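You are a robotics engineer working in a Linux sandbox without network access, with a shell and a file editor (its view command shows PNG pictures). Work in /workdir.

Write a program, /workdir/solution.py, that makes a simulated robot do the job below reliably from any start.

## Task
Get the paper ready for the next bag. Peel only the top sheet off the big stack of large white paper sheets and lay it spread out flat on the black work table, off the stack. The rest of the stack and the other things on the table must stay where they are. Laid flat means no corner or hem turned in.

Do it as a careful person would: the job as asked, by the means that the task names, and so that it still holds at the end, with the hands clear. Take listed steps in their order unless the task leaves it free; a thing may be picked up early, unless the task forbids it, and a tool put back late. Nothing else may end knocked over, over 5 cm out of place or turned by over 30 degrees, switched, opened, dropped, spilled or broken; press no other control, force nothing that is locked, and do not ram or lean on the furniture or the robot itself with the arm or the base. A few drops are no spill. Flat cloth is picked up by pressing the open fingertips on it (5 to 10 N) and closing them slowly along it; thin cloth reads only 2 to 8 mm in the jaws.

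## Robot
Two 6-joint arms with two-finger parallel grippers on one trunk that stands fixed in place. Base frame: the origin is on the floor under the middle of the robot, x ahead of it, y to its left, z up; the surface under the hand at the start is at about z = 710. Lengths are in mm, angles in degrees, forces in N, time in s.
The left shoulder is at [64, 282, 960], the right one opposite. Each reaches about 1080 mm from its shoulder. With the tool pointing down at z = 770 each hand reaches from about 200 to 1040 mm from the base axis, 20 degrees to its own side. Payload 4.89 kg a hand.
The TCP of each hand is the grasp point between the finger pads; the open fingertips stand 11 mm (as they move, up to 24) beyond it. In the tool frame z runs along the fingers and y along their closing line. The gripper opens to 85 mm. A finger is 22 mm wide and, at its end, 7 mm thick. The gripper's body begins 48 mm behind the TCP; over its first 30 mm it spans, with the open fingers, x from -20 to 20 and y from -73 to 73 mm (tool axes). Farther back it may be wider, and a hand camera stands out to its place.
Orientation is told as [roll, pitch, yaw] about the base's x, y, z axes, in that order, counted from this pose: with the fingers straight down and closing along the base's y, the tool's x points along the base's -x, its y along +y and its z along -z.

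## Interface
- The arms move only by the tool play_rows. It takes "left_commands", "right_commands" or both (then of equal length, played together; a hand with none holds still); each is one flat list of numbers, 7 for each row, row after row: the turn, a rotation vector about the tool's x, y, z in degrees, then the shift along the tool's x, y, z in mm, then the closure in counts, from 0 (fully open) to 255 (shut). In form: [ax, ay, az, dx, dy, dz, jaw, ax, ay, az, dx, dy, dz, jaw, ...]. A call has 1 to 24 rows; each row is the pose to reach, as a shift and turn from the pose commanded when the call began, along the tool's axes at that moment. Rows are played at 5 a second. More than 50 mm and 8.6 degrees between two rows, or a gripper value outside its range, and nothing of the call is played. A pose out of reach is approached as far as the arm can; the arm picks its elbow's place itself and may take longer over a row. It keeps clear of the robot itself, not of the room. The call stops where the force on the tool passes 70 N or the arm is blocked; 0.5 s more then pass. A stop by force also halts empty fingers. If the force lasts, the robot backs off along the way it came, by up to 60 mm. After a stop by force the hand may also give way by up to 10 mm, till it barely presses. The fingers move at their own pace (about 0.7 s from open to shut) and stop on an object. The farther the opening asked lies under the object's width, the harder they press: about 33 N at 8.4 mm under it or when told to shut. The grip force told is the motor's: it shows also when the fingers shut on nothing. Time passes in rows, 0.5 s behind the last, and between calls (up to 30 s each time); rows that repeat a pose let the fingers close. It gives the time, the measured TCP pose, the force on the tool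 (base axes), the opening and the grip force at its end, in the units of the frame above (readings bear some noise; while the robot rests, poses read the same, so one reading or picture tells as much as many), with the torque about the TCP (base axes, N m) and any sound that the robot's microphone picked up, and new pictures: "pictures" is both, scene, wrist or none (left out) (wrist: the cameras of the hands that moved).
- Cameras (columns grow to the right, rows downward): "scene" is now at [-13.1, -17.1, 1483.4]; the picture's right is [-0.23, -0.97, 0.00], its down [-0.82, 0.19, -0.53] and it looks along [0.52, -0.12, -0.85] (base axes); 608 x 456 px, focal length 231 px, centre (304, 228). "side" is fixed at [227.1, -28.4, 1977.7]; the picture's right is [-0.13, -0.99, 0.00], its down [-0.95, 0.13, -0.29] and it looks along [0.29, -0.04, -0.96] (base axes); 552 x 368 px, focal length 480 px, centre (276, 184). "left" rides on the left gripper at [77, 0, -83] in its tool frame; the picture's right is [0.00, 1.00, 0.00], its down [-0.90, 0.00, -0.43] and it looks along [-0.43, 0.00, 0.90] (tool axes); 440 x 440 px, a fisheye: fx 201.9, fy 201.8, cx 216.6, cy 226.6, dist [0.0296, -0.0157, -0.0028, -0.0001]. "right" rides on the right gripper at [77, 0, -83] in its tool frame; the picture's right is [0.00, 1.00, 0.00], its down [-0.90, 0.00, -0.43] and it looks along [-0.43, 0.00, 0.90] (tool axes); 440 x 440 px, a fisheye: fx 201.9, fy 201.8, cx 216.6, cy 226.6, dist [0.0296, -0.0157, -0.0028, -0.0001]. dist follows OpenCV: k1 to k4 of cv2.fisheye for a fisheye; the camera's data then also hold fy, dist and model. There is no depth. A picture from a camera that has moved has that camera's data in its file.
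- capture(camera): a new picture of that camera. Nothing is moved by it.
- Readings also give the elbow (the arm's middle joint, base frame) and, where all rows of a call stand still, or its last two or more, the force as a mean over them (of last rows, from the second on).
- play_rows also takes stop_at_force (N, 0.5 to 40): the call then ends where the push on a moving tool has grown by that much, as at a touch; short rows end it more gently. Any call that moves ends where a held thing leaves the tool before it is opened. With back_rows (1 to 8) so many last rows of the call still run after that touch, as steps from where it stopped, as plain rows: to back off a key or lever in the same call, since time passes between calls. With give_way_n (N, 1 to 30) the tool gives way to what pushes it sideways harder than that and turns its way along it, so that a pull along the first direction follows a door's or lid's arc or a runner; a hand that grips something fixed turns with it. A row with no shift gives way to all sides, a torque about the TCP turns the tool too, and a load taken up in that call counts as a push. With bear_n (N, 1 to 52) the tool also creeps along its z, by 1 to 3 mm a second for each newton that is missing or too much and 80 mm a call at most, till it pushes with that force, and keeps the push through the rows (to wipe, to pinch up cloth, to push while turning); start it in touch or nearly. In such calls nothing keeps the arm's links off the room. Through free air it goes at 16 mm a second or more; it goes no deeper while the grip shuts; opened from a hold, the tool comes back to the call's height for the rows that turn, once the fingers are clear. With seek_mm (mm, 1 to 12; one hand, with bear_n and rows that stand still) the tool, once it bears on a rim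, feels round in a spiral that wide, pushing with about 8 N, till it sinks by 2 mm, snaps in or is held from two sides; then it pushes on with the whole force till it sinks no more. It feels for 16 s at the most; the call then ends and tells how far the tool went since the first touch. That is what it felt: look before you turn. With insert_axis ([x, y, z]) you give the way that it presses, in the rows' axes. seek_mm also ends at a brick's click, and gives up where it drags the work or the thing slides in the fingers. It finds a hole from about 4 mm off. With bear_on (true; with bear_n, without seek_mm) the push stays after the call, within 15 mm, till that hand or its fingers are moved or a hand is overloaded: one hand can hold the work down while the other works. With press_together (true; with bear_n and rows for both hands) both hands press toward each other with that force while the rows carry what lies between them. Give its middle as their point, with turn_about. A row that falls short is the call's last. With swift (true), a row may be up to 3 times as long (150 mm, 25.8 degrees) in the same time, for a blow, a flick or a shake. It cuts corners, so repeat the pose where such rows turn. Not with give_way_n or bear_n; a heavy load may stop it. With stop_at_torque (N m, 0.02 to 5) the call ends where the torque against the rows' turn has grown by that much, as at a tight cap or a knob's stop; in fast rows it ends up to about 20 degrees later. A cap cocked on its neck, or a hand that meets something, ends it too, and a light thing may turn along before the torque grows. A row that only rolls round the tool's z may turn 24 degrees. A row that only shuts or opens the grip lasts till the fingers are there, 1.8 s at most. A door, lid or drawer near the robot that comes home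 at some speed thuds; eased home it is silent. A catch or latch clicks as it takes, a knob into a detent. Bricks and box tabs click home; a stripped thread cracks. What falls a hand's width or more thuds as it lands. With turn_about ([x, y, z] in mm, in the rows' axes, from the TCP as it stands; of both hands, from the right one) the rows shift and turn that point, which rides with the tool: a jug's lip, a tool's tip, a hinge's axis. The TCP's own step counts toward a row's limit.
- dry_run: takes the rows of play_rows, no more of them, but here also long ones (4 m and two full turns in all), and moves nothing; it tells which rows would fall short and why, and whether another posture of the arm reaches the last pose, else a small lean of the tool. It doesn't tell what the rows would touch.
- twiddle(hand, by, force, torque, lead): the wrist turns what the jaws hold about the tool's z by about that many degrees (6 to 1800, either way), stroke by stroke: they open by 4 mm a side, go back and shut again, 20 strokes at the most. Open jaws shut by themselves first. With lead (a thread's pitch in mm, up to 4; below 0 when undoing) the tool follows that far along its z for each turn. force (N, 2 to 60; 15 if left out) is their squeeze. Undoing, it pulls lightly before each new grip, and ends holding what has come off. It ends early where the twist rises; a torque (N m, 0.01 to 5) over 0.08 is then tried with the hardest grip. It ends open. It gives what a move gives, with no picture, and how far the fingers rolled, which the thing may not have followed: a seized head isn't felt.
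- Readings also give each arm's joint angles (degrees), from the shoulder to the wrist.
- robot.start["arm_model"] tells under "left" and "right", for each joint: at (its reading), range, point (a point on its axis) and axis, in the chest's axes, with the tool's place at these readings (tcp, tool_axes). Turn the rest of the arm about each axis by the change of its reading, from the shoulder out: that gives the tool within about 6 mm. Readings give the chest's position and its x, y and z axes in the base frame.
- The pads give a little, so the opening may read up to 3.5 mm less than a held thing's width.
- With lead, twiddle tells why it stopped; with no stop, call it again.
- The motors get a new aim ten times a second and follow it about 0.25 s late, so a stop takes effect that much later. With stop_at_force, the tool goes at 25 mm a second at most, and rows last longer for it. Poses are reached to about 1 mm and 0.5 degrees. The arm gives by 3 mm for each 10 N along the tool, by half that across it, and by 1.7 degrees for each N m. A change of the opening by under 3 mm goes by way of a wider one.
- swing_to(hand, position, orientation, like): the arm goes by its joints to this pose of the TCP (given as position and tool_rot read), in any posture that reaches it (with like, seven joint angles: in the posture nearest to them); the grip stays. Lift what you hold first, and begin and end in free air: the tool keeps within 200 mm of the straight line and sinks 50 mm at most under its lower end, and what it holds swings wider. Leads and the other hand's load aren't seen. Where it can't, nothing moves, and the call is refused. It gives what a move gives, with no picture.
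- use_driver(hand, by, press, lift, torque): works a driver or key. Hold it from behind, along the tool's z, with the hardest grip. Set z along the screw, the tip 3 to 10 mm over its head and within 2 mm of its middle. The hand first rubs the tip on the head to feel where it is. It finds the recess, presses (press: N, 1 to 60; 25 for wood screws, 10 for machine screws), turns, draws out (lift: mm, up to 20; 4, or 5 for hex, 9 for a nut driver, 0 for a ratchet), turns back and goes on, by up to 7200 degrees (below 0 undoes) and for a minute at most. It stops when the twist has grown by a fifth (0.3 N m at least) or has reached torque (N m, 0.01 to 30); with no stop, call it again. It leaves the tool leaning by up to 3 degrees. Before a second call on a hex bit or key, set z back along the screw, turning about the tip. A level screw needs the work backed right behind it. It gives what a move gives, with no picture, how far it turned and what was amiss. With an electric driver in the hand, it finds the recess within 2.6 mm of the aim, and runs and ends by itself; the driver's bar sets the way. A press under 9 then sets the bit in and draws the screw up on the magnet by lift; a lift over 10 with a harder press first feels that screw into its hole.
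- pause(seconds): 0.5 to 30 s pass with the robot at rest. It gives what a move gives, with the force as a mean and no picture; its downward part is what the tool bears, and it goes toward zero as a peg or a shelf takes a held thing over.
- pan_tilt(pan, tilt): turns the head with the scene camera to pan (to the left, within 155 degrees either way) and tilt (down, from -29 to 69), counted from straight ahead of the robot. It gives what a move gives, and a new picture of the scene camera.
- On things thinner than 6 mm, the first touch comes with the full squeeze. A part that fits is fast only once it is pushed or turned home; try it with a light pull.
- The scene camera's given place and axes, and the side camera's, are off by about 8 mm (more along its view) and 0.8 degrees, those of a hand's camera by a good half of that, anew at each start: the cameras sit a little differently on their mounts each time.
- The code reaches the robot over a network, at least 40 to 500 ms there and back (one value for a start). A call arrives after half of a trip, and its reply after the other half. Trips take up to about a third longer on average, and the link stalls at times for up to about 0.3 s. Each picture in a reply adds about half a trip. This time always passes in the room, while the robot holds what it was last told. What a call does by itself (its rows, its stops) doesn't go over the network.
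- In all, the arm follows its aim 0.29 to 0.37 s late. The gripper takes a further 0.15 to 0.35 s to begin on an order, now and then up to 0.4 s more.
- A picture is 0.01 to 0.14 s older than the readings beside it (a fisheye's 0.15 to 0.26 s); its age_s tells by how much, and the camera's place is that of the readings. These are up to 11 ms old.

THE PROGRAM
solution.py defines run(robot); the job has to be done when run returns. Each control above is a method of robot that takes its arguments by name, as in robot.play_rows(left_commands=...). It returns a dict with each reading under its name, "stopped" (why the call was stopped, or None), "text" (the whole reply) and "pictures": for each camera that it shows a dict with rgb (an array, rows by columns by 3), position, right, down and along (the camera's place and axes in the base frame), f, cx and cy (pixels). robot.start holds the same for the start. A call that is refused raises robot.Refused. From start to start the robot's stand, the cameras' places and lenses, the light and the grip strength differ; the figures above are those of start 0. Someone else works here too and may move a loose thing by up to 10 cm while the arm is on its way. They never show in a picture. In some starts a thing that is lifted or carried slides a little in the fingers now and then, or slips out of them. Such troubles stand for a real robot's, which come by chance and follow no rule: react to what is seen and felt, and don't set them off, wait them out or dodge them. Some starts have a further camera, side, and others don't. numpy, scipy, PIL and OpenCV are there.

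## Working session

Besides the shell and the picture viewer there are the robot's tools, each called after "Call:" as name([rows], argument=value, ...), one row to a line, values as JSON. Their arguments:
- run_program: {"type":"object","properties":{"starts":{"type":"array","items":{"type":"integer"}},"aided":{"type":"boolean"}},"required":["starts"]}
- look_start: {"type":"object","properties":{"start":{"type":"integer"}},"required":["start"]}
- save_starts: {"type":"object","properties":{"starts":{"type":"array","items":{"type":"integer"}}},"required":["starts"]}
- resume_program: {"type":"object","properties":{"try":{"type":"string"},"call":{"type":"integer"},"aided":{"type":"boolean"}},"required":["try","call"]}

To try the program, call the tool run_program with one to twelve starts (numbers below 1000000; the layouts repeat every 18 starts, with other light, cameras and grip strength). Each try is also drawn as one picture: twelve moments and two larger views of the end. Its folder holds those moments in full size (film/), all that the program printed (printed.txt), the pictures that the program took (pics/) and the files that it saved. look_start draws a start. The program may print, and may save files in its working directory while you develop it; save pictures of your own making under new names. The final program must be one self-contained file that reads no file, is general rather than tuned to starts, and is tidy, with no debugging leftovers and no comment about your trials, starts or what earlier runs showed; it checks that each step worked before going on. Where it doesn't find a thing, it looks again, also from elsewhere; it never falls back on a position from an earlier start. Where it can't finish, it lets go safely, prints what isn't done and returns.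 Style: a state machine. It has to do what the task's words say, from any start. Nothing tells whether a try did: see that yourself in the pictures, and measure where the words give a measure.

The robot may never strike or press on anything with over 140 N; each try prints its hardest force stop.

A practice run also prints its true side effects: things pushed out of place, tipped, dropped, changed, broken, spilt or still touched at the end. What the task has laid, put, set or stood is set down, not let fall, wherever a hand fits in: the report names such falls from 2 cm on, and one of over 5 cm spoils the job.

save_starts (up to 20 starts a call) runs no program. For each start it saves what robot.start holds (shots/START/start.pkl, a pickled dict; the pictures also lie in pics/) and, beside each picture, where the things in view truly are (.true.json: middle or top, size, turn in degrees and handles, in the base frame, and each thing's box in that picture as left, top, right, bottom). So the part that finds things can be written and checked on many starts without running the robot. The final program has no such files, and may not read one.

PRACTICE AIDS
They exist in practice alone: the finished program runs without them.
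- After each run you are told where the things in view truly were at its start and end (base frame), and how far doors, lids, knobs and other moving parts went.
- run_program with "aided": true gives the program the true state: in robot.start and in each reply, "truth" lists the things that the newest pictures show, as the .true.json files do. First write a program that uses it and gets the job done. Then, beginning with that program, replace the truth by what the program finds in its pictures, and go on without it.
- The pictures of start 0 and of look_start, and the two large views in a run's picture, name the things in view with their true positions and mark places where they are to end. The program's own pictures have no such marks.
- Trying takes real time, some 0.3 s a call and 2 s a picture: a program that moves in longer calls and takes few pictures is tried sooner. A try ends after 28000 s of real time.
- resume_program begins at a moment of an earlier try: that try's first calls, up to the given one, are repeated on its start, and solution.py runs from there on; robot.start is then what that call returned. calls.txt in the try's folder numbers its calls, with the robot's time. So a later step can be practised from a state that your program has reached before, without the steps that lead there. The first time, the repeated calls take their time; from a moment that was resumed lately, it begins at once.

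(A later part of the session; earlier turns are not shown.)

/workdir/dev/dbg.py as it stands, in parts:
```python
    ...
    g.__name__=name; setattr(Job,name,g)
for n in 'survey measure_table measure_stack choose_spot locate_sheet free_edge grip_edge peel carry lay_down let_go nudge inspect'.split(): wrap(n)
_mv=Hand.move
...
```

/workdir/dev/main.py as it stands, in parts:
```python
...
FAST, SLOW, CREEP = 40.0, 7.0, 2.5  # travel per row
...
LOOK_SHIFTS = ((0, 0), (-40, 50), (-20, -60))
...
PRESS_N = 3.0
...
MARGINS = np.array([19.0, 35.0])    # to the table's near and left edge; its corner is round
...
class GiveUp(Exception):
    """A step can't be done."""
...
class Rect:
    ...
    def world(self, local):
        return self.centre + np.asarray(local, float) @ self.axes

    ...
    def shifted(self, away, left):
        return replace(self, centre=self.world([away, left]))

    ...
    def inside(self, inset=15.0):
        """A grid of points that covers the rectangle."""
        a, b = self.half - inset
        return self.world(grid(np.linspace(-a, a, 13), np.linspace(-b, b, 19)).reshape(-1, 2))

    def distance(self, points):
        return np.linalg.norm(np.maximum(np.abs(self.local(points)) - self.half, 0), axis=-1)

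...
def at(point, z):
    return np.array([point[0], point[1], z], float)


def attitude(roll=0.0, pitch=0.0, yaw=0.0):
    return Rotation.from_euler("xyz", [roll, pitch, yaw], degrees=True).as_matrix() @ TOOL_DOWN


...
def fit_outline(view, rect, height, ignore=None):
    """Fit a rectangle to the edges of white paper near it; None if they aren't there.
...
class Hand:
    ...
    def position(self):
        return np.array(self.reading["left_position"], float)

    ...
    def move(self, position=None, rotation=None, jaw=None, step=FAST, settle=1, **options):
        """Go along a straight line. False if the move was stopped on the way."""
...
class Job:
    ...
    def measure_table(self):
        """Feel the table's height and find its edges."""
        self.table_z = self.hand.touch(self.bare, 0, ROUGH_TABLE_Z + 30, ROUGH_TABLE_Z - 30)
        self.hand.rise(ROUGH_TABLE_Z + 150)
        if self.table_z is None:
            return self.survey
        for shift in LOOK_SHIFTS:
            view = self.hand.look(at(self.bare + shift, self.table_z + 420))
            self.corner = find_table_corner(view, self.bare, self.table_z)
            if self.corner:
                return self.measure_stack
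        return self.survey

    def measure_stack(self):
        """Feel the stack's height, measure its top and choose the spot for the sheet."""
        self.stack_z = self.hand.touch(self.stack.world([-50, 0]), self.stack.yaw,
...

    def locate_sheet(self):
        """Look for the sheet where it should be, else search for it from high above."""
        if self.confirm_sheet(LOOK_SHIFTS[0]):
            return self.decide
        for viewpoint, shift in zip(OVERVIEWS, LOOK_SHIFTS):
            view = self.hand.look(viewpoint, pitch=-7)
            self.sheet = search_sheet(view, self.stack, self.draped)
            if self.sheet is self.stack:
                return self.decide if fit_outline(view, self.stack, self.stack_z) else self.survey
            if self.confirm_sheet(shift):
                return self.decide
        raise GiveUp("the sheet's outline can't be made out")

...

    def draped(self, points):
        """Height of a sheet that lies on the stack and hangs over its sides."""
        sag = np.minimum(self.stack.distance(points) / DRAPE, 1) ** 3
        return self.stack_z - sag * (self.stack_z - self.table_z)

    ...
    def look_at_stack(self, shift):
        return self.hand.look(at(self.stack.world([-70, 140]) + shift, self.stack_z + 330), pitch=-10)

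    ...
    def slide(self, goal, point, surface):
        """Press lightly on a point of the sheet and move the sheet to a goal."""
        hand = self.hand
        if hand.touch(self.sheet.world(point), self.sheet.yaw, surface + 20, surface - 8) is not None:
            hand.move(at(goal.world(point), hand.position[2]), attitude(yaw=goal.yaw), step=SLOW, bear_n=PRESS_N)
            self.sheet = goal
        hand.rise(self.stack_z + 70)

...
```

Call:
resume_program(try="007_start7", call=21)

```text
start 7: the program ran to its end; ended at 253 s after 109 calls; force stops 0; side effects: none; picture: runs/009_start7/film.png
truly, at the start (base frame, mm): paper sheet middle [898.0, 158.0, 747.0]; black work table top [659.0, -200.0, 710.0], turned -90.0 degrees; unfinished paper bag middle [648.0, -335.0, 712.0]; yellow card former middle [648.0, -207.0, 711.0], turned 0.0 degrees; paper bag middle [822.0, -598.0, 790.0]; clear paste tub middle [934.0, -288.0, 745.0], turned -88.0 degrees; paper bag middle [878.0, -607.0, 786.0], turned 83.0 degrees; paper bag middle [867.0, -605.0, 769.0], turned 81.0 degrees; paper bag middle [875.0, -613.0, 780.0], turned 84.0 degrees; paper bag middle [858.0, -628.0, 793.0]; paper bag middle [879.0, -612.0, 774.0], turned 83.0 degrees; paper bag middle [865.0, -615.0, 763.0], turned 83.0 degrees; paper bag middle [870.0, -617.0, 758.0], turned 82.0 degrees; paper bag middle [864.0, -627.0, 746.0], turned 86.0 degrees; paper bag middle [871.0, -629.0, 752.0], turned 86.0 degrees; paper bag middle [862.0, -630.0, 741.0], turned 85.0 degrees
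truly, at the end (base frame, mm): paper sheet middle [891.0, 155.0, 746.0]; black work table top [659.0, -200.0, 710.0], turned -90.0 degrees; wad of paper middle [891.0, 163.0, 737.0], turned -84.0 degrees; wad of paper middle [898.0, 157.0, 743.0], turned -85.0 degrees; wad of paper middle [889.0, 162.0, 723.0], turned -84.0 degrees; wad of paper middle [894.0, 157.0, 730.0], turned -85.0 degrees; wrapped wad of paper middle [892.0, 144.0, 714.0], turned -85.0 degrees; clear plastic wrap middle [792.0, 161.0, 707.0]; unfinished paper bag middle [648.0, -335.0, 712.0]; yellow card former middle [648.0, -207.0, 711.0], turned 0.0 degrees; paper bag middle [822.0, -598.0, 790.0]; clear paste tub middle [934.0, -288.0, 745.0], turned -88.0 degrees; paper bag middle [878.0, -607.0, 786.0], turned 83.0 degrees; paper bag middle [867.0, -605.0, 769.0], turned 81.0 degrees; paper bag middle [858.0, -628.0, 793.0]; paper bag middle [864.0, -627.0, 746.0], turned 86.0 degrees
[0, 0] 746.7 [0.4, 0.5, 4.5] True None [-0.3, 1.2, 2.9] [898.5 116.5 757.7] 33.4 56.8
[0, 0] 746.5 [-1.2, 0.0, 3.2] True None [0.1, -0.7, 3.0] [895.1 156.1 757.7] 40.4 67.8
[0, 0] 746.7 [-0.4, -0.2, 2.9] True None [-0.2, 1.7, 3.1] [898.7 116.5 757.5] 32.9 78.7
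[0, 0] 746.5 [1.0, 0.2, 3.9] True None [0.6, -1.0, 2.9] [895.3 156.6 757.6] 40.5 89.7
[0, 0] 746.7 [-1.6, -0.1, 3.9] True None [0.9, 1.5, 2.1] [898.5 115.8 757.6] 33.6 100.8
[0, 0] 746.7 [-1.6, 0.2, 3.3] True None [0.0, -1.2, 2.9] [894.8 156.  757.5] 40.5 112.0
[0, 0] 746.7 [-0.8, 0.2, 3.6] True None [0.2, 0.8, 2.5] [898.2 116.4 757.8] 33.7 122.9
[0, 0] 746.7 [-0.8, 0.2, 2.9] True None [-0.3, -0.6, 2.2] [894.8 156.6 757.5] 40.9 133.7
[0, 0] 746.5 [-0.2, -0.6, 3.5] True None [-1.3, 1.1, 3.4] [898.8 116.1 757.4] 33.1 144.7
[0, 0] 746.4 [-0.3, -0.7, 1.4] True None [-0.5, -1.1, 3.8] [894.4 156.2 757.5] 40.7 155.6
[-30, 108] 746.7 [0.7, 0.2, 2.5] True None [-0.6, -1.1, 2.5] [848.9 319.9 757.6] 66.1 167.8
[-30, 108] 746.5 [0.1, -0.2, 3.2] True None [-0.5, 1.3, 2.7] [854.  259.7 757.7] 62.2 179.2
[-30, 108] 746.5 [-1.1, 0.0, 3.0] True None [-0.1, -0.4, 2.4] [848.5 320.5 757.7] 66.4 191.4
[-30, 108] 746.5 [-0.4, -0.1, 3.1] True None [-0.7, 1.2, 3.5] [854.  260.9 757.5] 62.1 203.7
[-30, 108] 746.6 [-0.8, 1.1, 3.4] True None [1.2, -0.8, 1.9] [848.7 320.  757.7] 66.2 215.2
[-30, 108] 746.8 [-0.9, -1.1, 1.9] True None [0.8, 0.2, 2.5] [854.  260.9 757.5] 62.6 226.9
[-30, 108] 746.8 [-0.6, 1.0, 3.2] True None [-0.9, 0.1, 2.4] [848.8 320.1 757.4] 66.0 238.8
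[-30, 108] 746.3 [-0.1, 0.1, 2.9] True None [-0.3, 0.9, 2.8] [853.9 260.1 757.7] 62.2 251.1
```

```bash
cd /workdir && cut -c1-200 runs/007_start5/log.txt; cut -c1-200 runs/007_start2/log.txt | tail -22
```

```text
      fit ('(844,200,5.5|315x480)', 0.97)
  5.7 survey        sheetNone TRUE(848,208,5.0) z[747, 747, 747, 747] top747 tcp[706, 198, 1285] w85.4 ('(844,200,5.5|315x480)', array([459.4813926 , 247.92182638]))
 21.8 measure_table sheetNone TRUE(848,208,5.0) z[747, 747, 747, 747] top747 tcp[541, 248, 1046] w85.4 (np.float64(709.9), '(239,445,-0.0|0x0)')
   INJECTED shove -70 -60 8 TRUE(784,142,12.5) z[745, 746, 710, 742] top748
      fit None
      fit None
      fit None
 58.1 measure_stack sheet(844,200,5.5|315x480) TRUE(784,142,12.5) z[745, 746, 710, 742] top748 tcp[830, 271, 1007] w85.4 746.4
 58.1 choose_spot   sheet(844,200,5.5|315x480) TRUE(784,142,12.5) z[745, 746, 710, 742] top748 tcp[830, 271, 1007] w85.4 (416,170,-0.0|315x480)
 70.7 free_edge     sheet(838,259,5.5|315x480) TRUE(780,200,12.7) z[746, 746, 710, 742] top748 tcp[797, 364, 815] w85.4 
      fit None
      fit None
      fit ('(792,187,10.6|315x480)', 1.0)
 88.0 locate_sheet  sheet(792,187,10.6|315x480) TRUE(780,200,12.7) z[746, 746, 710, 742] top748 tcp[818, 380, 1009] w85.4 
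101.8 free_edge     sheet(838,259,5.5|315x480) TRUE(825,272,7.7) z[746, 736, 741, 746] top747 tcp[795, 367, 816] w85.4 
      fit ('(822,263,7.5|296x480)', 1.0)
104.4 locate_sheet  sheet(822,263,7.5|296x480) TRUE(825,272,7.7) z[746, 736, 741, 746] top747 tcp[852, 332, 1008] w85.4 
      fit ('(822,266,8.0|296x480)', 1.0)
115.8 grip_edge     sheet(822,263,7.5|296x480) TRUE(824,272,7.8) z[746, 759, 764, 746] top767 tcp[791, 489, 762] w1.2 
118.0 peel          sheet(822,263,7.5|296x480) TRUE(825,271,7.7) z[746, 804, 802, 746] top809 tcp[793, 482, 802] w1.2 
131.7 carry         sheet(416,170,-0.0|296x480) TRUE(422,174,1.1) z[711, 757, 788, 710] top788 tcp[416, 385, 775] w1.2 
135.4 lay_down      sheet(416,170,-0.0|296x480) TRUE(419,178,0.2) z[711, 737, 753, 710] top753 tcp[416, 394, 745] w1.2 
142.3 let_go        sheet(416,170,-0.0|296x480) TRUE(419,180,0.2) z[711, 710, 710, 710] top711 tcp[416, 454, 876] w13.2 
      fit ('(416,174,0.1|301x474)', 1.0)
145.5 locate_sheet  sheet(416,174,0.1|301x474) TRUE(419,180,0.2) z[711, 710, 710, 710] top711 tcp[537, 247, 1045] w84.7 
      fit ('(417,174,0.2|301x474)', 1.0)
      fit ('(840,199,5.1|310x475)', 0.95)
150.5 inspect       sheet(416,174,0.1|301x474) TRUE(419,180,0.2) z[711, 710, 710, 710] top711 tcp[707, 196, 1290] w84.7 
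      fit ('(846,215,5.0|294x453)', 0.93)
 36.6 measure_stack sheet(846,215,5.0|294x453) TRUE(848,208,5.0) z[746, 746, 746, 746] top746 tcp[850, 345, 1013] w85.5 746.5
 36.6 choose_spot   sheet(846,215,5.0|294x453) TRUE(848,208,5.0) z[746, 746, 746, 746] top746 tcp[850, 345, 1013] w85.5 (415,185,0.2|294x453)
 48.7 free_edge     sheet(841,274,5.0|294x453) TRUE(842,265,4.9) z[746, 741, 742, 746] top746 tcp[804, 367, 816] w85.2 
      fit ('(843,270,5.1|288x453)', 1.0)
 51.0 locate_sheet  sheet(843,270,5.1|288x453) TRUE(842,265,4.9) z[746, 741, 742, 746] top746 tcp[851, 351, 1009] w85.2 
      fit ('(842,268,4.9|288x453)', 1.0)
 61.9 grip_edge     sheet(843,270,5.1|288x453) TRUE(843,262,5.0) z[746, 760, 762, 746] top767 tcp[824, 483, 763] w1.8 
 64.0 peel          sheet(843,270,5.1|288x453) TRUE(844,263,5.0) z[746, 805, 800, 746] top809 tcp[824, 477, 803] w1.8 
   INJECTED slip 155 TRUE(668,232,-1.3) z[746, 746, 710, 711] top749
 75.2 carry         sheet(558,213,1.8|288x453) TRUE(668,232,-1.3) z[746, 746, 710, 711] top749 tcp[669, 489, 801] w0.0 
 75.2 lay_down      sheet(558,213,1.8|288x453) TRUE(668,232,-1.3) z[746, 746, 710, 711] top749 tcp[669, 489, 801] w0.0 
 81.3 let_go        sheet(558,213,1.8|288x453) TRUE(668,232,-1.3) z[746, 746, 710, 711] top749 tcp[669, 547, 879] w14.2 
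      fit None
      fit ('(668,234,-1.2|294x455)', 0.87)
 91.2 locate_sheet  sheet(668,234,-1.2|294x455) TRUE(668,232,-1.3) z[746, 746, 710, 711] top749 tcp[519, 253, 1050] w84.7 
110.8 nudge         sheet(415,185,0.2|294x453) TRUE(420,179,-0.1) z[711, 710, 710, 710] top711 tcp[317, 235, 815] w85.3 
      fit ('(422,184,0.0|292x457)', 1.0)
113.7 locate_sheet  sheet(422,184,0.0|292x457) TRUE(420,179,-0.1) z[711, 710, 710, 710] top711 tcp[525, 252, 1042] w84.7 
      fit ('(422,184,0.1|291x457)', 1.0)
      fit ('(839,211,5.3|303x464)', 0.92)
118.5 inspect       sheet(422,184,0.0|292x457) TRUE(420,179,-0.1) z[711, 710, 710, 710] top711 tcp[708, 197, 1291] w84.7 
```

```bash
cd /workdir && python3 - <<'EOF'
p='dev/main.py'
s=open(p).read()
old=s[s.index("        for shift in LOOK_SHIFTS:\n            fit = fit_outline(self.look_at_stack(shift), self.stack, self.stack_z)"):s.index("    def locate_sheet(self):")]
new='''        for shift in LOOK_SHIFTS:
            fit = fit_outline(self.look_at_stack(shift), self.stack, self.stack_z)
            if fit:
                self.stack = fit.rect
                break
        self.sheet, self.spot = self.stack, self.free_spot()
        return self.decide if fit else self.locate_sheet

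'''
s=s.replace(old,new)
s=s.replace('''    def draped(self, points):
''','''    def free_spot(self):
        """The sheet goes square into the table's near left corner, clear of the stack."""
        depth, length = self.stack.half + MARGINS
        spot = replace(self.corner, half=self.stack.half).shifted(depth, -length)
        if self.stack.distance(spot.inside(0)).min() < 20:
            raise GiveUp("there is no room in front of the stack")
        return spot

    def draped(self, points):
''')
s=s.replace('''            hand.move(at(goal.world(point), hand.position[2]), attitude(yaw=goal.yaw), step=SLOW, bear_n=PRESS_N)
''','''            hand.move(at(goal.world(point), hand.position[2]), attitude(yaw=goal.yaw),
                      step=SLOW, bear_n=PRESS_N, stop_at_force=12)
''')
open(p,'w').write(s)
EOF
sed -i 's/ choose_spot locate_sheet/ locate_sheet/' dev/dbg.py
cp dev/main.py solution.py && python3 -c "import ast;ast.parse(open('solution.py').read())" && grep -n "choose_spot\|free_spot" solution.py
```

```text
414:        self.sheet, self.spot = self.stack, self.free_spot()
528:    def free_spot(self):
```

Call:
run_program(starts=[100,101,102,103,104,105,106,107,108,109,110,111])

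```text
start 100: the program ran to its end; ended at 98 s after 44 calls; force stops 0; side effects: none; picture: runs/010_start100/film.png
truly, at the start (base frame, mm): paper sheet middle [898.0, 158.0, 747.0]; black work table top [659.0, -200.0, 710.0], turned -90.0 degrees; clear plastic wrap middle [792.0, 161.0, 707.0]; unfinished paper bag middle [648.0, -335.0, 712.0]; wad of paper middle [897.0, 157.0, 743.0], turned -85.0 degrees; wad of paper middle [891.0, 163.0, 737.0], turned -84.0 degrees; wad of paper middle [894.0, 157.0, 730.0], turned -85.0 degrees; wad of paper middle [889.0, 162.0, 723.0], turned -84.0 degrees; wrapped wad of paper middle [892.0, 144.0, 714.0], turned -85.0 degrees; yellow card former middle [648.0, -208.0, 711.0], turned 0.0 degrees; paper bag middle [822.0, -598.0, 790.0]; paper bag middle [878.0, -607.0, 786.0], turned 83.0 degrees; paper bag middle [858.0, -628.0, 793.0]; bamboo paste brush middle [568.0, -635.0, 715.0], turned 88.0 degrees; paper bag middle [867.0, -605.0, 769.0], turned 81.0 degrees; paper bag middle [875.0, -613.0, 780.0], turned 84.0 degrees
truly, at the end (base frame, mm): paper sheet middle [464.0, 129.0, 710.0]; black work table top [659.0, -200.0, 710.0], turned -90.0 degrees; unfinished paper bag middle [648.0, -335.0, 712.0]; yellow card former middle [648.0, -208.0, 711.0], turned 0.0 degrees; paper bag middle [822.0, -598.0, 790.0]; paper bag middle [878.0, -607.0, 786.0], turned 83.0 degrees; paper bag middle [858.0, -628.0, 793.0]; bamboo paste brush middle [568.0, -635.0, 715.0], turned 88.0 degrees; paper bag middle [867.0, -605.0, 769.0], turned 81.0 degrees; paper bag middle [879.0, -612.0, 774.0], turned 83.0 degrees; paper bag middle [864.0, -627.0, 746.0], turned 86.0 degrees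; clear paste tub middle [934.0, -288.0, 745.0], turned -88.0 degrees; paper bag middle [862.0, -630.0, 741.0], turned 85.0 degrees; paper bag middle [860.0, -629.0, 735.0], turned 84.0 degrees; paper bag middle [858.0, -632.0, 730.0], turned 84.0 degrees; paper bag middle [860.0, -644.0, 724.0], turned 87.0 degrees
Done: the top sheet lies flat on the table, off the stack.

start 101: the program ran to its end; ended at 103 s after 44 calls; force stops 0; side effects: none; picture: runs/010_start101/film.png
truly, at the start (base frame, mm): paper sheet middle [848.0, 208.0, 747.0]; black work table top [609.0, -150.0, 710.0], turned -90.0 degrees; unfinished paper bag middle [598.0, -285.0, 712.0]; yellow card former middle [598.0, -158.0, 711.0], turned 0.0 degrees; clear plastic wrap middle [742.0, 211.0, 707.0]; wad of paper middle [847.0, 207.0, 743.0], turned -85.0 degrees; clear paste tub middle [884.0, -238.0, 745.0], turned -88.0 degrees; wad of paper middle [841.0, 213.0, 737.0], turned -84.0 degrees; paper bag middle [772.0, -548.0, 790.0]; wad of paper middle [844.0, 207.0, 730.0], turned -85.0 degrees; wad of paper middle [839.0, 212.0, 723.0], turned -84.0 degrees; wrapped wad of paper middle [842.0, 194.0, 714.0], turned -85.0 degrees; paper bag middle [828.0, -557.0, 786.0], turned 83.0 degrees; paper bag middle [817.0, -555.0, 769.0], turned 81.0 degrees; paper bag middle [825.0, -563.0, 780.0], turned 84.0 degrees; paper bag middle [808.0, -578.0, 793.0]
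truly, at the end (base frame, mm): paper sheet middle [413.0, 180.0, 710.0]; black work table top [609.0, -150.0, 710.0], turned -90.0 degrees; unfinished paper bag middle [598.0, -285.0, 712.0]; yellow card former middle [598.0, -158.0, 711.0], turned 0.0 degrees; clear paste tub middle [884.0, -238.0, 745.0], turned -88.0 degrees; paper bag middle [772.0, -548.0, 790.0]; paper bag middle [828.0, -557.0, 786.0], turned 83.0 degrees; paper bag middle [817.0, -555.0, 769.0], turned 81.0 degrees; paper bag middle [808.0, -578.0, 793.0]; paper bag middle [829.0, -562.0, 774.0], turned 83.0 degrees; paper bag middle [814.0, -577.0, 746.0], turned 86.0 degrees; bamboo paste brush middle [518.0, -585.0, 715.0], turned 88.0 degrees; paper bag middle [812.0, -580.0, 741.0], turned 85.0 degrees; paper bag middle [810.0, -579.0, 735.0], turned 84.0 degrees; paper bag middle [808.0, -582.0, 730.0], turned 84.0 degrees; paper bag middle [810.0, -594.0, 724.0], turned 87.0 degrees
Done: the top sheet lies flat on the table, off the stack.

start 102: the program ran to its end; ended at 98 s after 44 calls; force stops 0; side effects: none; picture: runs/010_start102/film.png
truly, at the start (base frame, mm): paper sheet middle [898.0, 158.0, 747.0]; black work table top [659.0, -200.0, 710.0], turned -90.0 degrees; unfinished paper bag middle [648.0, -335.0, 712.0]; yellow card former middle [648.0, -208.0, 711.0], turned 0.0 degrees; clear plastic wrap middle [792.0, 161.0, 707.0]; wad of paper middle [891.0, 163.0, 737.0], turned -84.0 degrees; wad of paper middle [897.0, 157.0, 743.0], turned -85.0 degrees; wad of paper middle [894.0, 157.0, 730.0], turned -85.0 degrees; wad of paper middle [889.0, 162.0, 723.0], turned -84.0 degrees; clear paste tub middle [934.0, -288.0,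 745.0], turned -88.0 degrees; wrapped wad of paper middle [892.0, 144.0, 714.0], turned -85.0 degrees; paper bag middle [822.0, -598.0, 790.0]; paper bag middle [878.0, -607.0, 786.0], turned 83.0 degrees; paper bag middle [867.0, -605.0, 769.0], turned 81.0 degrees
truly, at the end (base frame, mm): paper sheet middle [464.0, 130.0, 710.0]; black work table top [659.0, -200.0, 710.0], turned -90.0 degrees; unfinished paper bag middle [648.0, -335.0, 712.0]; yellow card former middle [648.0, -208.0, 711.0], turned 0.0 degrees; clear paste tub middle [934.0, -288.0, 745.0], turned -88.0 degrees; paper bag middle [822.0, -598.0, 790.0]; paper bag middle [878.0, -607.0, 786.0], turned 83.0 degrees; paper bag middle [867.0, -605.0, 769.0], turned 81.0 degrees
Done: the top sheet lies flat on the table, off the stack.

start 103: the program ran to its end; ended at 100 s after 44 calls; force stops 0; side effects: none; picture: runs/010_start103/film.png
truly, at the start (base frame, mm): paper sheet middle [848.0, 208.0, 747.0]; black work table top [609.0, -150.0, 710.0], turned -90.0 degrees; unfinished paper bag middle [598.0, -285.0, 712.0]; yellow card former middle [598.0, -158.0, 711.0], turned 0.0 degrees; clear plastic wrap middle [742.0, 211.0, 707.0]; wad of paper middle [841.0, 213.0, 737.0], turned -84.0 degrees; wad of paper middle [847.0, 207.0, 743.0], turned -85.0 degrees; wad of paper middle [844.0, 207.0, 730.0], turned -85.0 degrees; wad of paper middle [839.0, 212.0, 723.0], turned -84.0 degrees; wrapped wad of paper middle [842.0, 194.0, 714.0], turned -85.0 degrees; paper bag middle [772.0, -548.0, 790.0]; clear paste tub middle [884.0, -238.0, 745.0], turned -88.0 degrees; bamboo paste brush middle [518.0, -585.0, 715.0], turned 88.0 degrees;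 paper bag middle [817.0, -555.0, 769.0], turned 81.0 degrees; paper bag middle [828.0, -557.0, 786.0], turned 83.0 degrees; paper bag middle [825.0, -563.0, 780.0], turned 84.0 degrees
truly, at the end (base frame, mm): paper sheet middle [414.0, 181.0, 710.0]; black work table top [609.0, -150.0, 710.0], turned -90.0 degrees; unfinished paper bag middle [598.0, -285.0, 712.0]; yellow card former middle [598.0, -158.0, 711.0], turned 0.0 degrees; paper bag middle [772.0, -548.0, 790.0]; clear paste tub middle [884.0, -238.0, 745.0], turned -88.0 degrees; bamboo paste brush middle [518.0, -585.0, 715.0], turned 88.0 degrees; paper bag middle [817.0, -555.0, 769.0], turned 81.0 degrees; paper bag middle [828.0, -557.0, 786.0], turned 83.0 degrees; paper bag middle [808.0, -578.0, 793.0]; paper bag middle [815.0, -565.0, 763.0], turned 83.0 degrees; paper bag middle [829.0, -562.0, 774.0], turned 83.0 degrees; paper bag middle [814.0, -577.0, 746.0], turned 86.0 degrees; paper bag middle [812.0, -580.0, 741.0], turned 85.0 degrees; paper bag middle [810.0, -579.0, 735.0], turned 84.0 degrees; paper bag middle [808.0, -582.0, 730.0], turned 84.0 degrees
Done: the top sheet lies flat on the table, off the stack.

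start 104: the program ran to its end; ended at 106 s after 44 calls; force stops 0; side effects: none; picture: runs/010_start104/film.png
truly, at the start (base frame, mm): paper sheet middle [848.0, 208.0, 747.0]; black work table top [609.0, -150.0, 710.0], turned -90.0 degrees; unfinished paper bag middle [598.0, -285.0, 712.0]; clear plastic wrap middle [742.0, 211.0, 707.0]; yellow card former middle [598.0, -158.0, 711.0], turned 0.0 degrees; wad of paper middle [841.0, 213.0, 737.0], turned -84.0 degrees; wad of paper middle [847.0, 207.0, 743.0], turned -85.0 degrees; wad of paper middle [844.0, 207.0, 730.0], turned -85.0 degrees; wad of paper middle [839.0, 212.0, 723.0], turned -84.0 degrees; wrapped wad of paper middle [842.0, 194.0, 714.0], turned -85.0 degrees; paper bag middle [772.0, -548.0, 790.0]; clear paste tub middle [884.0, -238.0, 745.0], turned -88.0 degrees; paper bag middle [828.0, -557.0, 786.0], turned 83.0 degrees; paper bag middle [817.0, -555.0, 769.0], turned 81.0 degrees; paper bag middle [808.0, -578.0, 793.0]; paper bag middle [825.0, -563.0, 780.0], turned 84.0 degrees
truly, at the end (base frame, mm): paper sheet middle [412.0, 180.0, 710.0]; black work table top [609.0, -150.0, 710.0], turned -90.0 degrees; unfinished paper bag middle [598.0, -285.0, 712.0]; yellow card former middle [598.0, -158.0, 711.0], turned 0.0 degrees; paper bag middle [772.0, -548.0, 790.0]; clear paste tub middle [884.0, -238.0, 745.0], turned -88.0 degrees; paper bag middle [828.0, -557.0, 786.0], turned 83.0 degrees; paper bag middle [817.0, -555.0, 769.0], turned 81.0 degrees; paper bag middle [808.0, -578.0, 793.0]; paper bag middle [829.0, -562.0, 774.0], turned 83.0 degrees
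Done: the top sheet lies flat on the table, off the stack.

start 105: the program ran to its end; ended at 102 s after 44 calls; force stops 0; side effects: none; picture: runs/010_start105/film.png
truly, at the start (base frame, mm): paper sheet middle [848.0, 208.0, 747.0]; black work table top [609.0, -150.0, 710.0], turned -90.0 degrees; clear plastic wrap middle [742.0, 211.0, 707.0]; wad of paper middle [847.0, 207.0, 743.0], turned -85.0 degrees; wad of paper middle [841.0, 213.0, 737.0], turned -84.0 degrees; wad of paper middle [844.0, 207.0, 730.0], turned -85.0 degrees; unfinished paper bag middle [598.0, -285.0, 712.0]; wad of paper middle [839.0, 212.0, 723.0], turned -84.0 degrees; wrapped wad of paper middle [842.0, 194.0, 714.0], turned -85.0 degrees; yellow card former middle [598.0, -158.0, 711.0], turned 0.0 degrees; clear paste tub middle [884.0, -238.0, 745.0], turned -88.0 degrees; paper bag middle [772.0, -548.0, 790.0]; paper bag middle [828.0, -557.0, 786.0], turned 83.0 degrees; paper bag middle [817.0, -555.0, 769.0], turned 81.0 degrees; paper bag middle [825.0, -563.0, 780.0], turned 84.0 degrees; paper bag middle [808.0, -578.0, 793.0]
truly, at the end (base frame, mm): paper sheet middle [415.0, 179.0, 710.0]; black work table top [609.0, -150.0, 710.0], turned -90.0 degrees; unfinished paper bag middle [598.0, -285.0, 712.0]; yellow card former middle [598.0, -158.0, 711.0], turned 0.0 degrees; clear paste tub middle [884.0, -238.0, 745.0], turned -88.0 degrees; paper bag middle [772.0, -548.0, 790.0]; paper bag middle [828.0, -557.0, 786.0], turned 83.0 degrees; paper bag middle [817.0, -555.0, 769.0], turned 81.0 degrees; paper bag middle [808.0, -578.0, 793.0]; paper bag middle [829.0, -562.0, 774.0], turned 83.0 degrees
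Done: the top sheet lies flat on the table, off the stack.

start 106: the program ran to its end; ended at 99 s after 44 calls; force stops 0; side effects: none; picture: runs/010_start106/film.png
truly, at the start (base frame, mm): paper sheet middle [848.0, 208.0, 747.0]; black work table top [609.0, -150.0, 710.0], turned -90.0 degrees; unfinished paper bag middle [598.0, -285.0, 712.0]; clear plastic wrap middle [742.0, 211.0, 707.0]; wad of paper middle [841.0, 213.0, 737.0], turned -84.0 degrees; wad of paper middle [847.0, 207.0, 743.0], turned -85.0 degrees; wad of paper middle [844.0, 207.0, 730.0], turned -85.0 degrees; yellow card former middle [598.0, -158.0, 711.0], turned 0.0 degrees; wad of paper middle [839.0, 212.0, 723.0], turned -84.0 degrees; wrapped wad of paper middle [842.0, 194.0, 714.0], turned -85.0 degrees; paper bag middle [772.0, -548.0, 790.0]; clear paste tub middle [884.0, -238.0, 745.0], turned -88.0 degrees
truly, at the end (base frame, mm): paper sheet middle [417.0, 179.0, 710.0]; black work table top [609.0, -150.0, 710.0], turned -90.0 degrees; unfinished paper bag middle [598.0, -285.0, 712.0]; yellow card former middle [598.0, -158.0, 711.0], turned 0.0 degrees; paper bag middle [772.0, -548.0, 790.0]; clear paste tub middle [884.0, -238.0, 745.0], turned -88.0 degrees
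Done: the top sheet lies flat on the table, off the stack.

start 107: the program ran to its end; ended at 106 s after 44 calls; force stops 0; side effects: none; picture: runs/010_start107/film.png
truly, at the start (base frame, mm): paper sheet middle [848.0, 208.0, 747.0]; black work table top [609.0, -150.0, 710.0], turned -90.0 degrees; clear plastic wrap middle [742.0, 211.0, 707.0]; unfinished paper bag middle [598.0, -285.0, 712.0]; wad of paper middle [847.0, 207.0, 743.0], turned -85.0 degrees; wad of paper middle [841.0, 213.0, 737.0], turned -84.0 degrees; wad of paper middle [844.0, 207.0, 730.0], turned -85.0 degrees; wad of paper middle [839.0, 212.0, 723.0], turned -84.0 degrees; wrapped wad of paper middle [842.0, 194.0, 714.0], turned -85.0 degrees; clear paste tub middle [884.0, -238.0, 745.0], turned -88.0 degrees; yellow card former middle [598.0, -158.0, 711.0], turned 0.0 degrees; paper bag middle [772.0, -548.0, 790.0]; paper bag middle [828.0, -557.0, 786.0], turned 83.0 degrees; paper bag middle [817.0, -555.0, 769.0], turned 81.0 degrees; paper bag middle [825.0, -563.0, 780.0], turned 84.0 degrees; paper bag middle [808.0, -578.0, 793.0]
truly, at the end (base frame, mm): paper sheet middle [416.0, 178.0, 710.0]; black work table top [609.0, -150.0, 710.0], turned -90.0 degrees; unfinished paper bag middle [598.0, -285.0, 712.0]; clear paste tub middle [884.0, -238.0, 745.0], turned -88.0 degrees; yellow card former middle [598.0, -158.0, 711.0], turned 0.0 degrees; paper bag middle [772.0, -548.0, 790.0]; paper bag middle [828.0, -557.0, 786.0], turned 83.0 degrees; paper bag middle [817.0, -555.0, 769.0], turned 81.0 degrees; paper bag middle [808.0, -578.0, 793.0]; paper bag middle [829.0, -562.0, 774.0], turned 83.0 degrees; paper bag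 middle [814.0, -577.0, 746.0], turned 86.0 degrees; paper bag middle [812.0, -580.0, 741.0], turned 85.0 degrees; paper bag middle [810.0, -579.0, 735.0], turned 84.0 degrees; paper bag middle [808.0, -582.0, 730.0], turned 84.0 degrees; paper bag middle [803.0, -597.0, 718.0], turned 86.0 degrees; bamboo paste brush middle [518.0, -585.0, 715.0], turned 88.0 degrees
Done: the top sheet lies flat on the table, off the stack.

start 108: the program ran to its end; ended at 112 s after 44 calls; force stops 0; side effects: none; picture: runs/010_start108/film.png
truly, at the start (base frame, mm): paper sheet middle [848.0, 258.0, 747.0]; black work table top [609.0, -100.0, 710.0], turned -90.0 degrees; wad of paper middle [847.0, 257.0, 743.0], turned -85.0 degrees; clear plastic wrap middle [742.0, 261.0, 707.0]; wad of paper middle [841.0, 263.0, 737.0], turned -84.0 degrees; wad of paper middle [844.0, 257.0, 730.0], turned -85.0 degrees; wad of paper middle [839.0, 262.0, 723.0], turned -84.0 degrees; wrapped wad of paper middle [842.0, 244.0, 714.0], turned -85.0 degrees; unfinished paper bag middle [598.0, -235.0, 712.0]; yellow card former middle [598.0, -108.0, 711.0], turned 0.0 degrees; paper bag middle [772.0, -498.0, 790.0]; clear paste tub middle [884.0, -188.0, 745.0], turned -88.0 degrees
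truly, at the end (base frame, mm): paper sheet middle [413.0, 228.0, 710.0]; black work table top [609.0, -100.0, 710.0], turned -90.0 degrees; unfinished paper bag middle [598.0, -235.0, 712.0]; yellow card former middle [598.0, -108.0, 711.0], turned 0.0 degrees; paper bag middle [772.0, -498.0, 790.0]; clear paste tub middle [884.0, -188.0, 745.0], turned -88.0 degrees
Done: the top sheet lies flat on the table, off the stack.

start 109: the program ran to its end; ended at 100 s after 44 calls; force stops 0; side effects: none; picture: runs/010_start109/film.png
truly, at the start (base frame, mm): paper sheet middle [898.0, 158.0, 747.0]; black work table top [659.0, -200.0, 710.0], turned -90.0 degrees; unfinished paper bag middle [648.0, -335.0, 712.0]; yellow card former middle [648.0, -208.0, 711.0], turned 0.0 degrees; clear plastic wrap middle [792.0, 161.0, 707.0]; wad of paper middle [891.0, 163.0, 737.0], turned -84.0 degrees; wad of paper middle [897.0, 157.0, 743.0], turned -85.0 degrees; wad of paper middle [894.0, 157.0, 730.0], turned -85.0 degrees; wad of paper middle [889.0, 162.0, 723.0], turned -84.0 degrees; wrapped wad of paper middle [892.0, 144.0, 714.0], turned -85.0 degrees; clear paste tub middle [934.0, -288.0, 745.0], turned -88.0 degrees; bamboo paste brush middle [568.0, -635.0, 715.0], turned 88.0 degrees; paper bag middle [822.0, -598.0, 790.0]
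truly, at the end (base frame, mm): paper sheet middle [464.0, 129.0, 710.0]; black work table top [659.0, -200.0, 710.0], turned -90.0 degrees; unfinished paper bag middle [648.0, -335.0, 712.0]; yellow card former middle [648.0, -208.0, 711.0], turned 0.0 degrees; clear paste tub middle [934.0, -288.0, 745.0], turned -88.0 degrees; bamboo paste brush middle [568.0, -635.0, 715.0], turned 88.0 degrees; paper bag middle [822.0, -598.0, 790.0]
Done: the top sheet lies flat on the table, off the stack.

start 110: the program ran to its end; ended at 105 s after 44 calls; force stops 0; side effects: none; picture: runs/010_start110/film.png
truly, at the start (base frame, mm): paper sheet middle [848.0, 208.0, 747.0]; black work table top [609.0, -150.0, 710.0], turned -90.0 degrees; unfinished paper bag middle [598.0, -285.0, 712.0]; clear paste tub middle [884.0, -238.0, 745.0], turned -88.0 degrees; yellow card former middle [598.0, -158.0, 711.0], turned 0.0 degrees; paper bag middle [772.0, -548.0, 790.0]; clear plastic wrap middle [742.0, 211.0, 707.0]; paper bag middle [828.0, -557.0, 786.0], turned 83.0 degrees; wad of paper middle [847.0, 207.0, 743.0], turned -85.0 degrees; paper bag middle [817.0, -555.0, 769.0], turned 81.0 degrees; wad of paper middle [841.0, 213.0, 737.0], turned -84.0 degrees; paper bag middle [825.0, -563.0, 780.0], turned 84.0 degrees; paper bag middle [808.0, -578.0, 793.0]; paper bag middle [829.0, -562.0, 774.0], turned 83.0 degrees; wad of paper middle [844.0, 207.0, 730.0], turned -85.0 degrees; paper bag middle [815.0, -565.0, 763.0], turned 83.0 degrees
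truly, at the end (base frame, mm): paper sheet middle [418.0, 180.0, 710.0]; black work table top [609.0, -150.0, 710.0], turned -90.0 degrees; unfinished paper bag middle [598.0, -285.0, 712.0]; clear paste tub middle [884.0, -238.0, 745.0], turned -88.0 degrees; yellow card former middle [598.0, -158.0, 711.0], turned 0.0 degrees; paper bag middle [772.0, -548.0, 790.0]; paper bag middle [828.0, -557.0, 786.0], turned 83.0 degrees; paper bag middle [817.0, -555.0, 769.0], turned 81.0 degrees; paper bag middle [808.0, -578.0, 793.0]; paper bag middle [829.0, -562.0, 774.0], turned 83.0 degrees; paper bag middle [814.0, -577.0, 746.0], turned 86.0 degrees; paper bag middle [812.0, -580.0, 741.0], turned 85.0 degrees; paper bag middle [810.0, -579.0, 735.0], turned 84.0 degrees; paper bag middle [808.0, -582.0, 730.0], turned 84.0 degrees; paper bag middle [810.0, -594.0, 724.0], turned 87.0 degrees; paper bag middle [803.0, -597.0, 718.0], turned 86.0 degrees
Done: the top sheet lies flat on the table, off the stack.

start 111: the program ran to its end; ended at 109 s after 44 calls; force stops 0; side effects: none; picture: runs/010_start111/film.png
truly, at the start (base frame, mm): paper sheet middle [848.0, 258.0, 747.0]; black work table top [609.0, -100.0, 710.0], turned -90.0 degrees; unfinished paper bag middle [598.0, -235.0, 712.0]; clear plastic wrap middle [742.0, 261.0, 707.0]; clear paste tub middle [884.0, -188.0, 745.0], turned -88.0 degrees; yellow card former middle [598.0, -108.0, 711.0], turned 0.0 degrees; paper bag middle [772.0, -498.0, 790.0]; wad of paper middle [841.0, 263.0, 737.0], turned -84.0 degrees; wad of paper middle [847.0, 257.0, 743.0], turned -85.0 degrees; wad of paper middle [844.0, 257.0, 730.0], turned -85.0 degrees; paper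 bag middle [828.0, -507.0, 786.0], turned 83.0 degrees; wad of paper middle [839.0, 262.0, 723.0], turned -84.0 degrees; paper bag middle [817.0, -505.0, 769.0], turned 81.0 degrees; paper bag middle [825.0, -513.0, 780.0], turned 84.0 degrees; wrapped wad of paper middle [842.0, 244.0, 714.0], turned -85.0 degrees; paper bag middle [808.0, -528.0, 793.0]
truly, at the end (base frame, mm): paper sheet middle [412.0, 228.0, 710.0]; black work table top [609.0, -100.0, 710.0], turned -90.0 degrees; unfinished paper bag middle [598.0, -235.0, 712.0]; clear paste tub middle [884.0, -188.0, 745.0], turned -88.0 degrees; yellow card former middle [598.0, -108.0, 711.0], turned 0.0 degrees; paper bag middle [772.0, -498.0, 790.0]; paper bag middle [828.0, -507.0, 786.0], turned 83.0 degrees; paper bag middle [817.0, -505.0, 769.0], turned 81.0 degrees; paper bag middle [808.0, -528.0, 793.0]; paper bag middle [829.0, -512.0, 774.0], turned 83.0 degrees; paper bag middle [814.0, -527.0, 746.0], turned 86.0 degrees; paper bag middle [812.0, -530.0, 741.0], turned 85.0 degrees; paper bag middle [810.0, -529.0, 735.0], turned 84.0 degrees; paper bag middle [808.0, -532.0, 730.0], turned 84.0 degrees; paper bag middle [810.0, -544.0, 724.0], turned 87.0 degrees; paper bag middle [803.0, -547.0, 718.0], turned 86.0 degrees
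Done: the top sheet lies flat on the table, off the stack.
```

```bash
cd /workdir && ls runs/010_start100/pics runs/010_start100/film && cat > dev/ends.py <<'EOF'
import sys,glob
from PIL import Image,ImageDraw
dirs=sorted(glob.glob(sys.argv[1]))
W=400
tiles=[]
for d in dirs:
    f=sorted(glob.glob(d+'/film/*.png'))[-1]
    im=Image.open(f).convert('RGB'); im=im.resize((W,int(W*im.height/im.width)),Image.LANCZOS)
    ImageDraw.Draw(im).text((4,4),d.split('_')[-1],fill=(255,0,0)); tiles.append(im)
H=max(t.height for t in tiles); n=4
M=Image.new('RGB',(W*n,H*((len(tiles)+n-1)//n)))
for i,t in enumerate(tiles): M.paste(t,((i%n)*W,(i//n)*H))
M.save('/workdir/v_ends.png')
tiles=[]
for d in dirs:
    f=sorted(glob.glob(d+'/pics/*left.png'))[-2]
    im=Image.open(f).convert('RGB').resize((400,400),Image.LANCZOS)
    ImageDraw.Draw(im).text((4,4),d.split('_')[-1],fill=(255,0,0)); tiles.append(im)
M=Image.new('RGB',(400*n,400*((len(tiles)+n-1)//n)))
for i,t in enumerate(tiles): M.paste(t,((i%n)*400,(i//n)*400))
M.save('/workdir/v_wrist.png')
EOF
python3 dev/ends.py 'runs/010_start*'
```

```text
runs/010_start100/film:
00_0s.png
01_5s.png
02_16s.png
03_24s.png
04_30s.png
05_43s.png
06_50s.png
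07_61s.png
08_70s.png
09_80s.png
10_93s.png
11_98s.png

runs/010_start100/pics:
000_left.json
000_left.png
000_right.json
000_right.png
000_scene.json
000_scene.png
000_side.json
000_side.png
004_left.json
004_left.png
013_left.json
013_left.png
023_left.json
023_left.png
033_left.json
033_left.png
036_left.json
036_left.png
054_left.json
054_left.png
056_left.json
056_left.png
058_left.json
058_left.png
```

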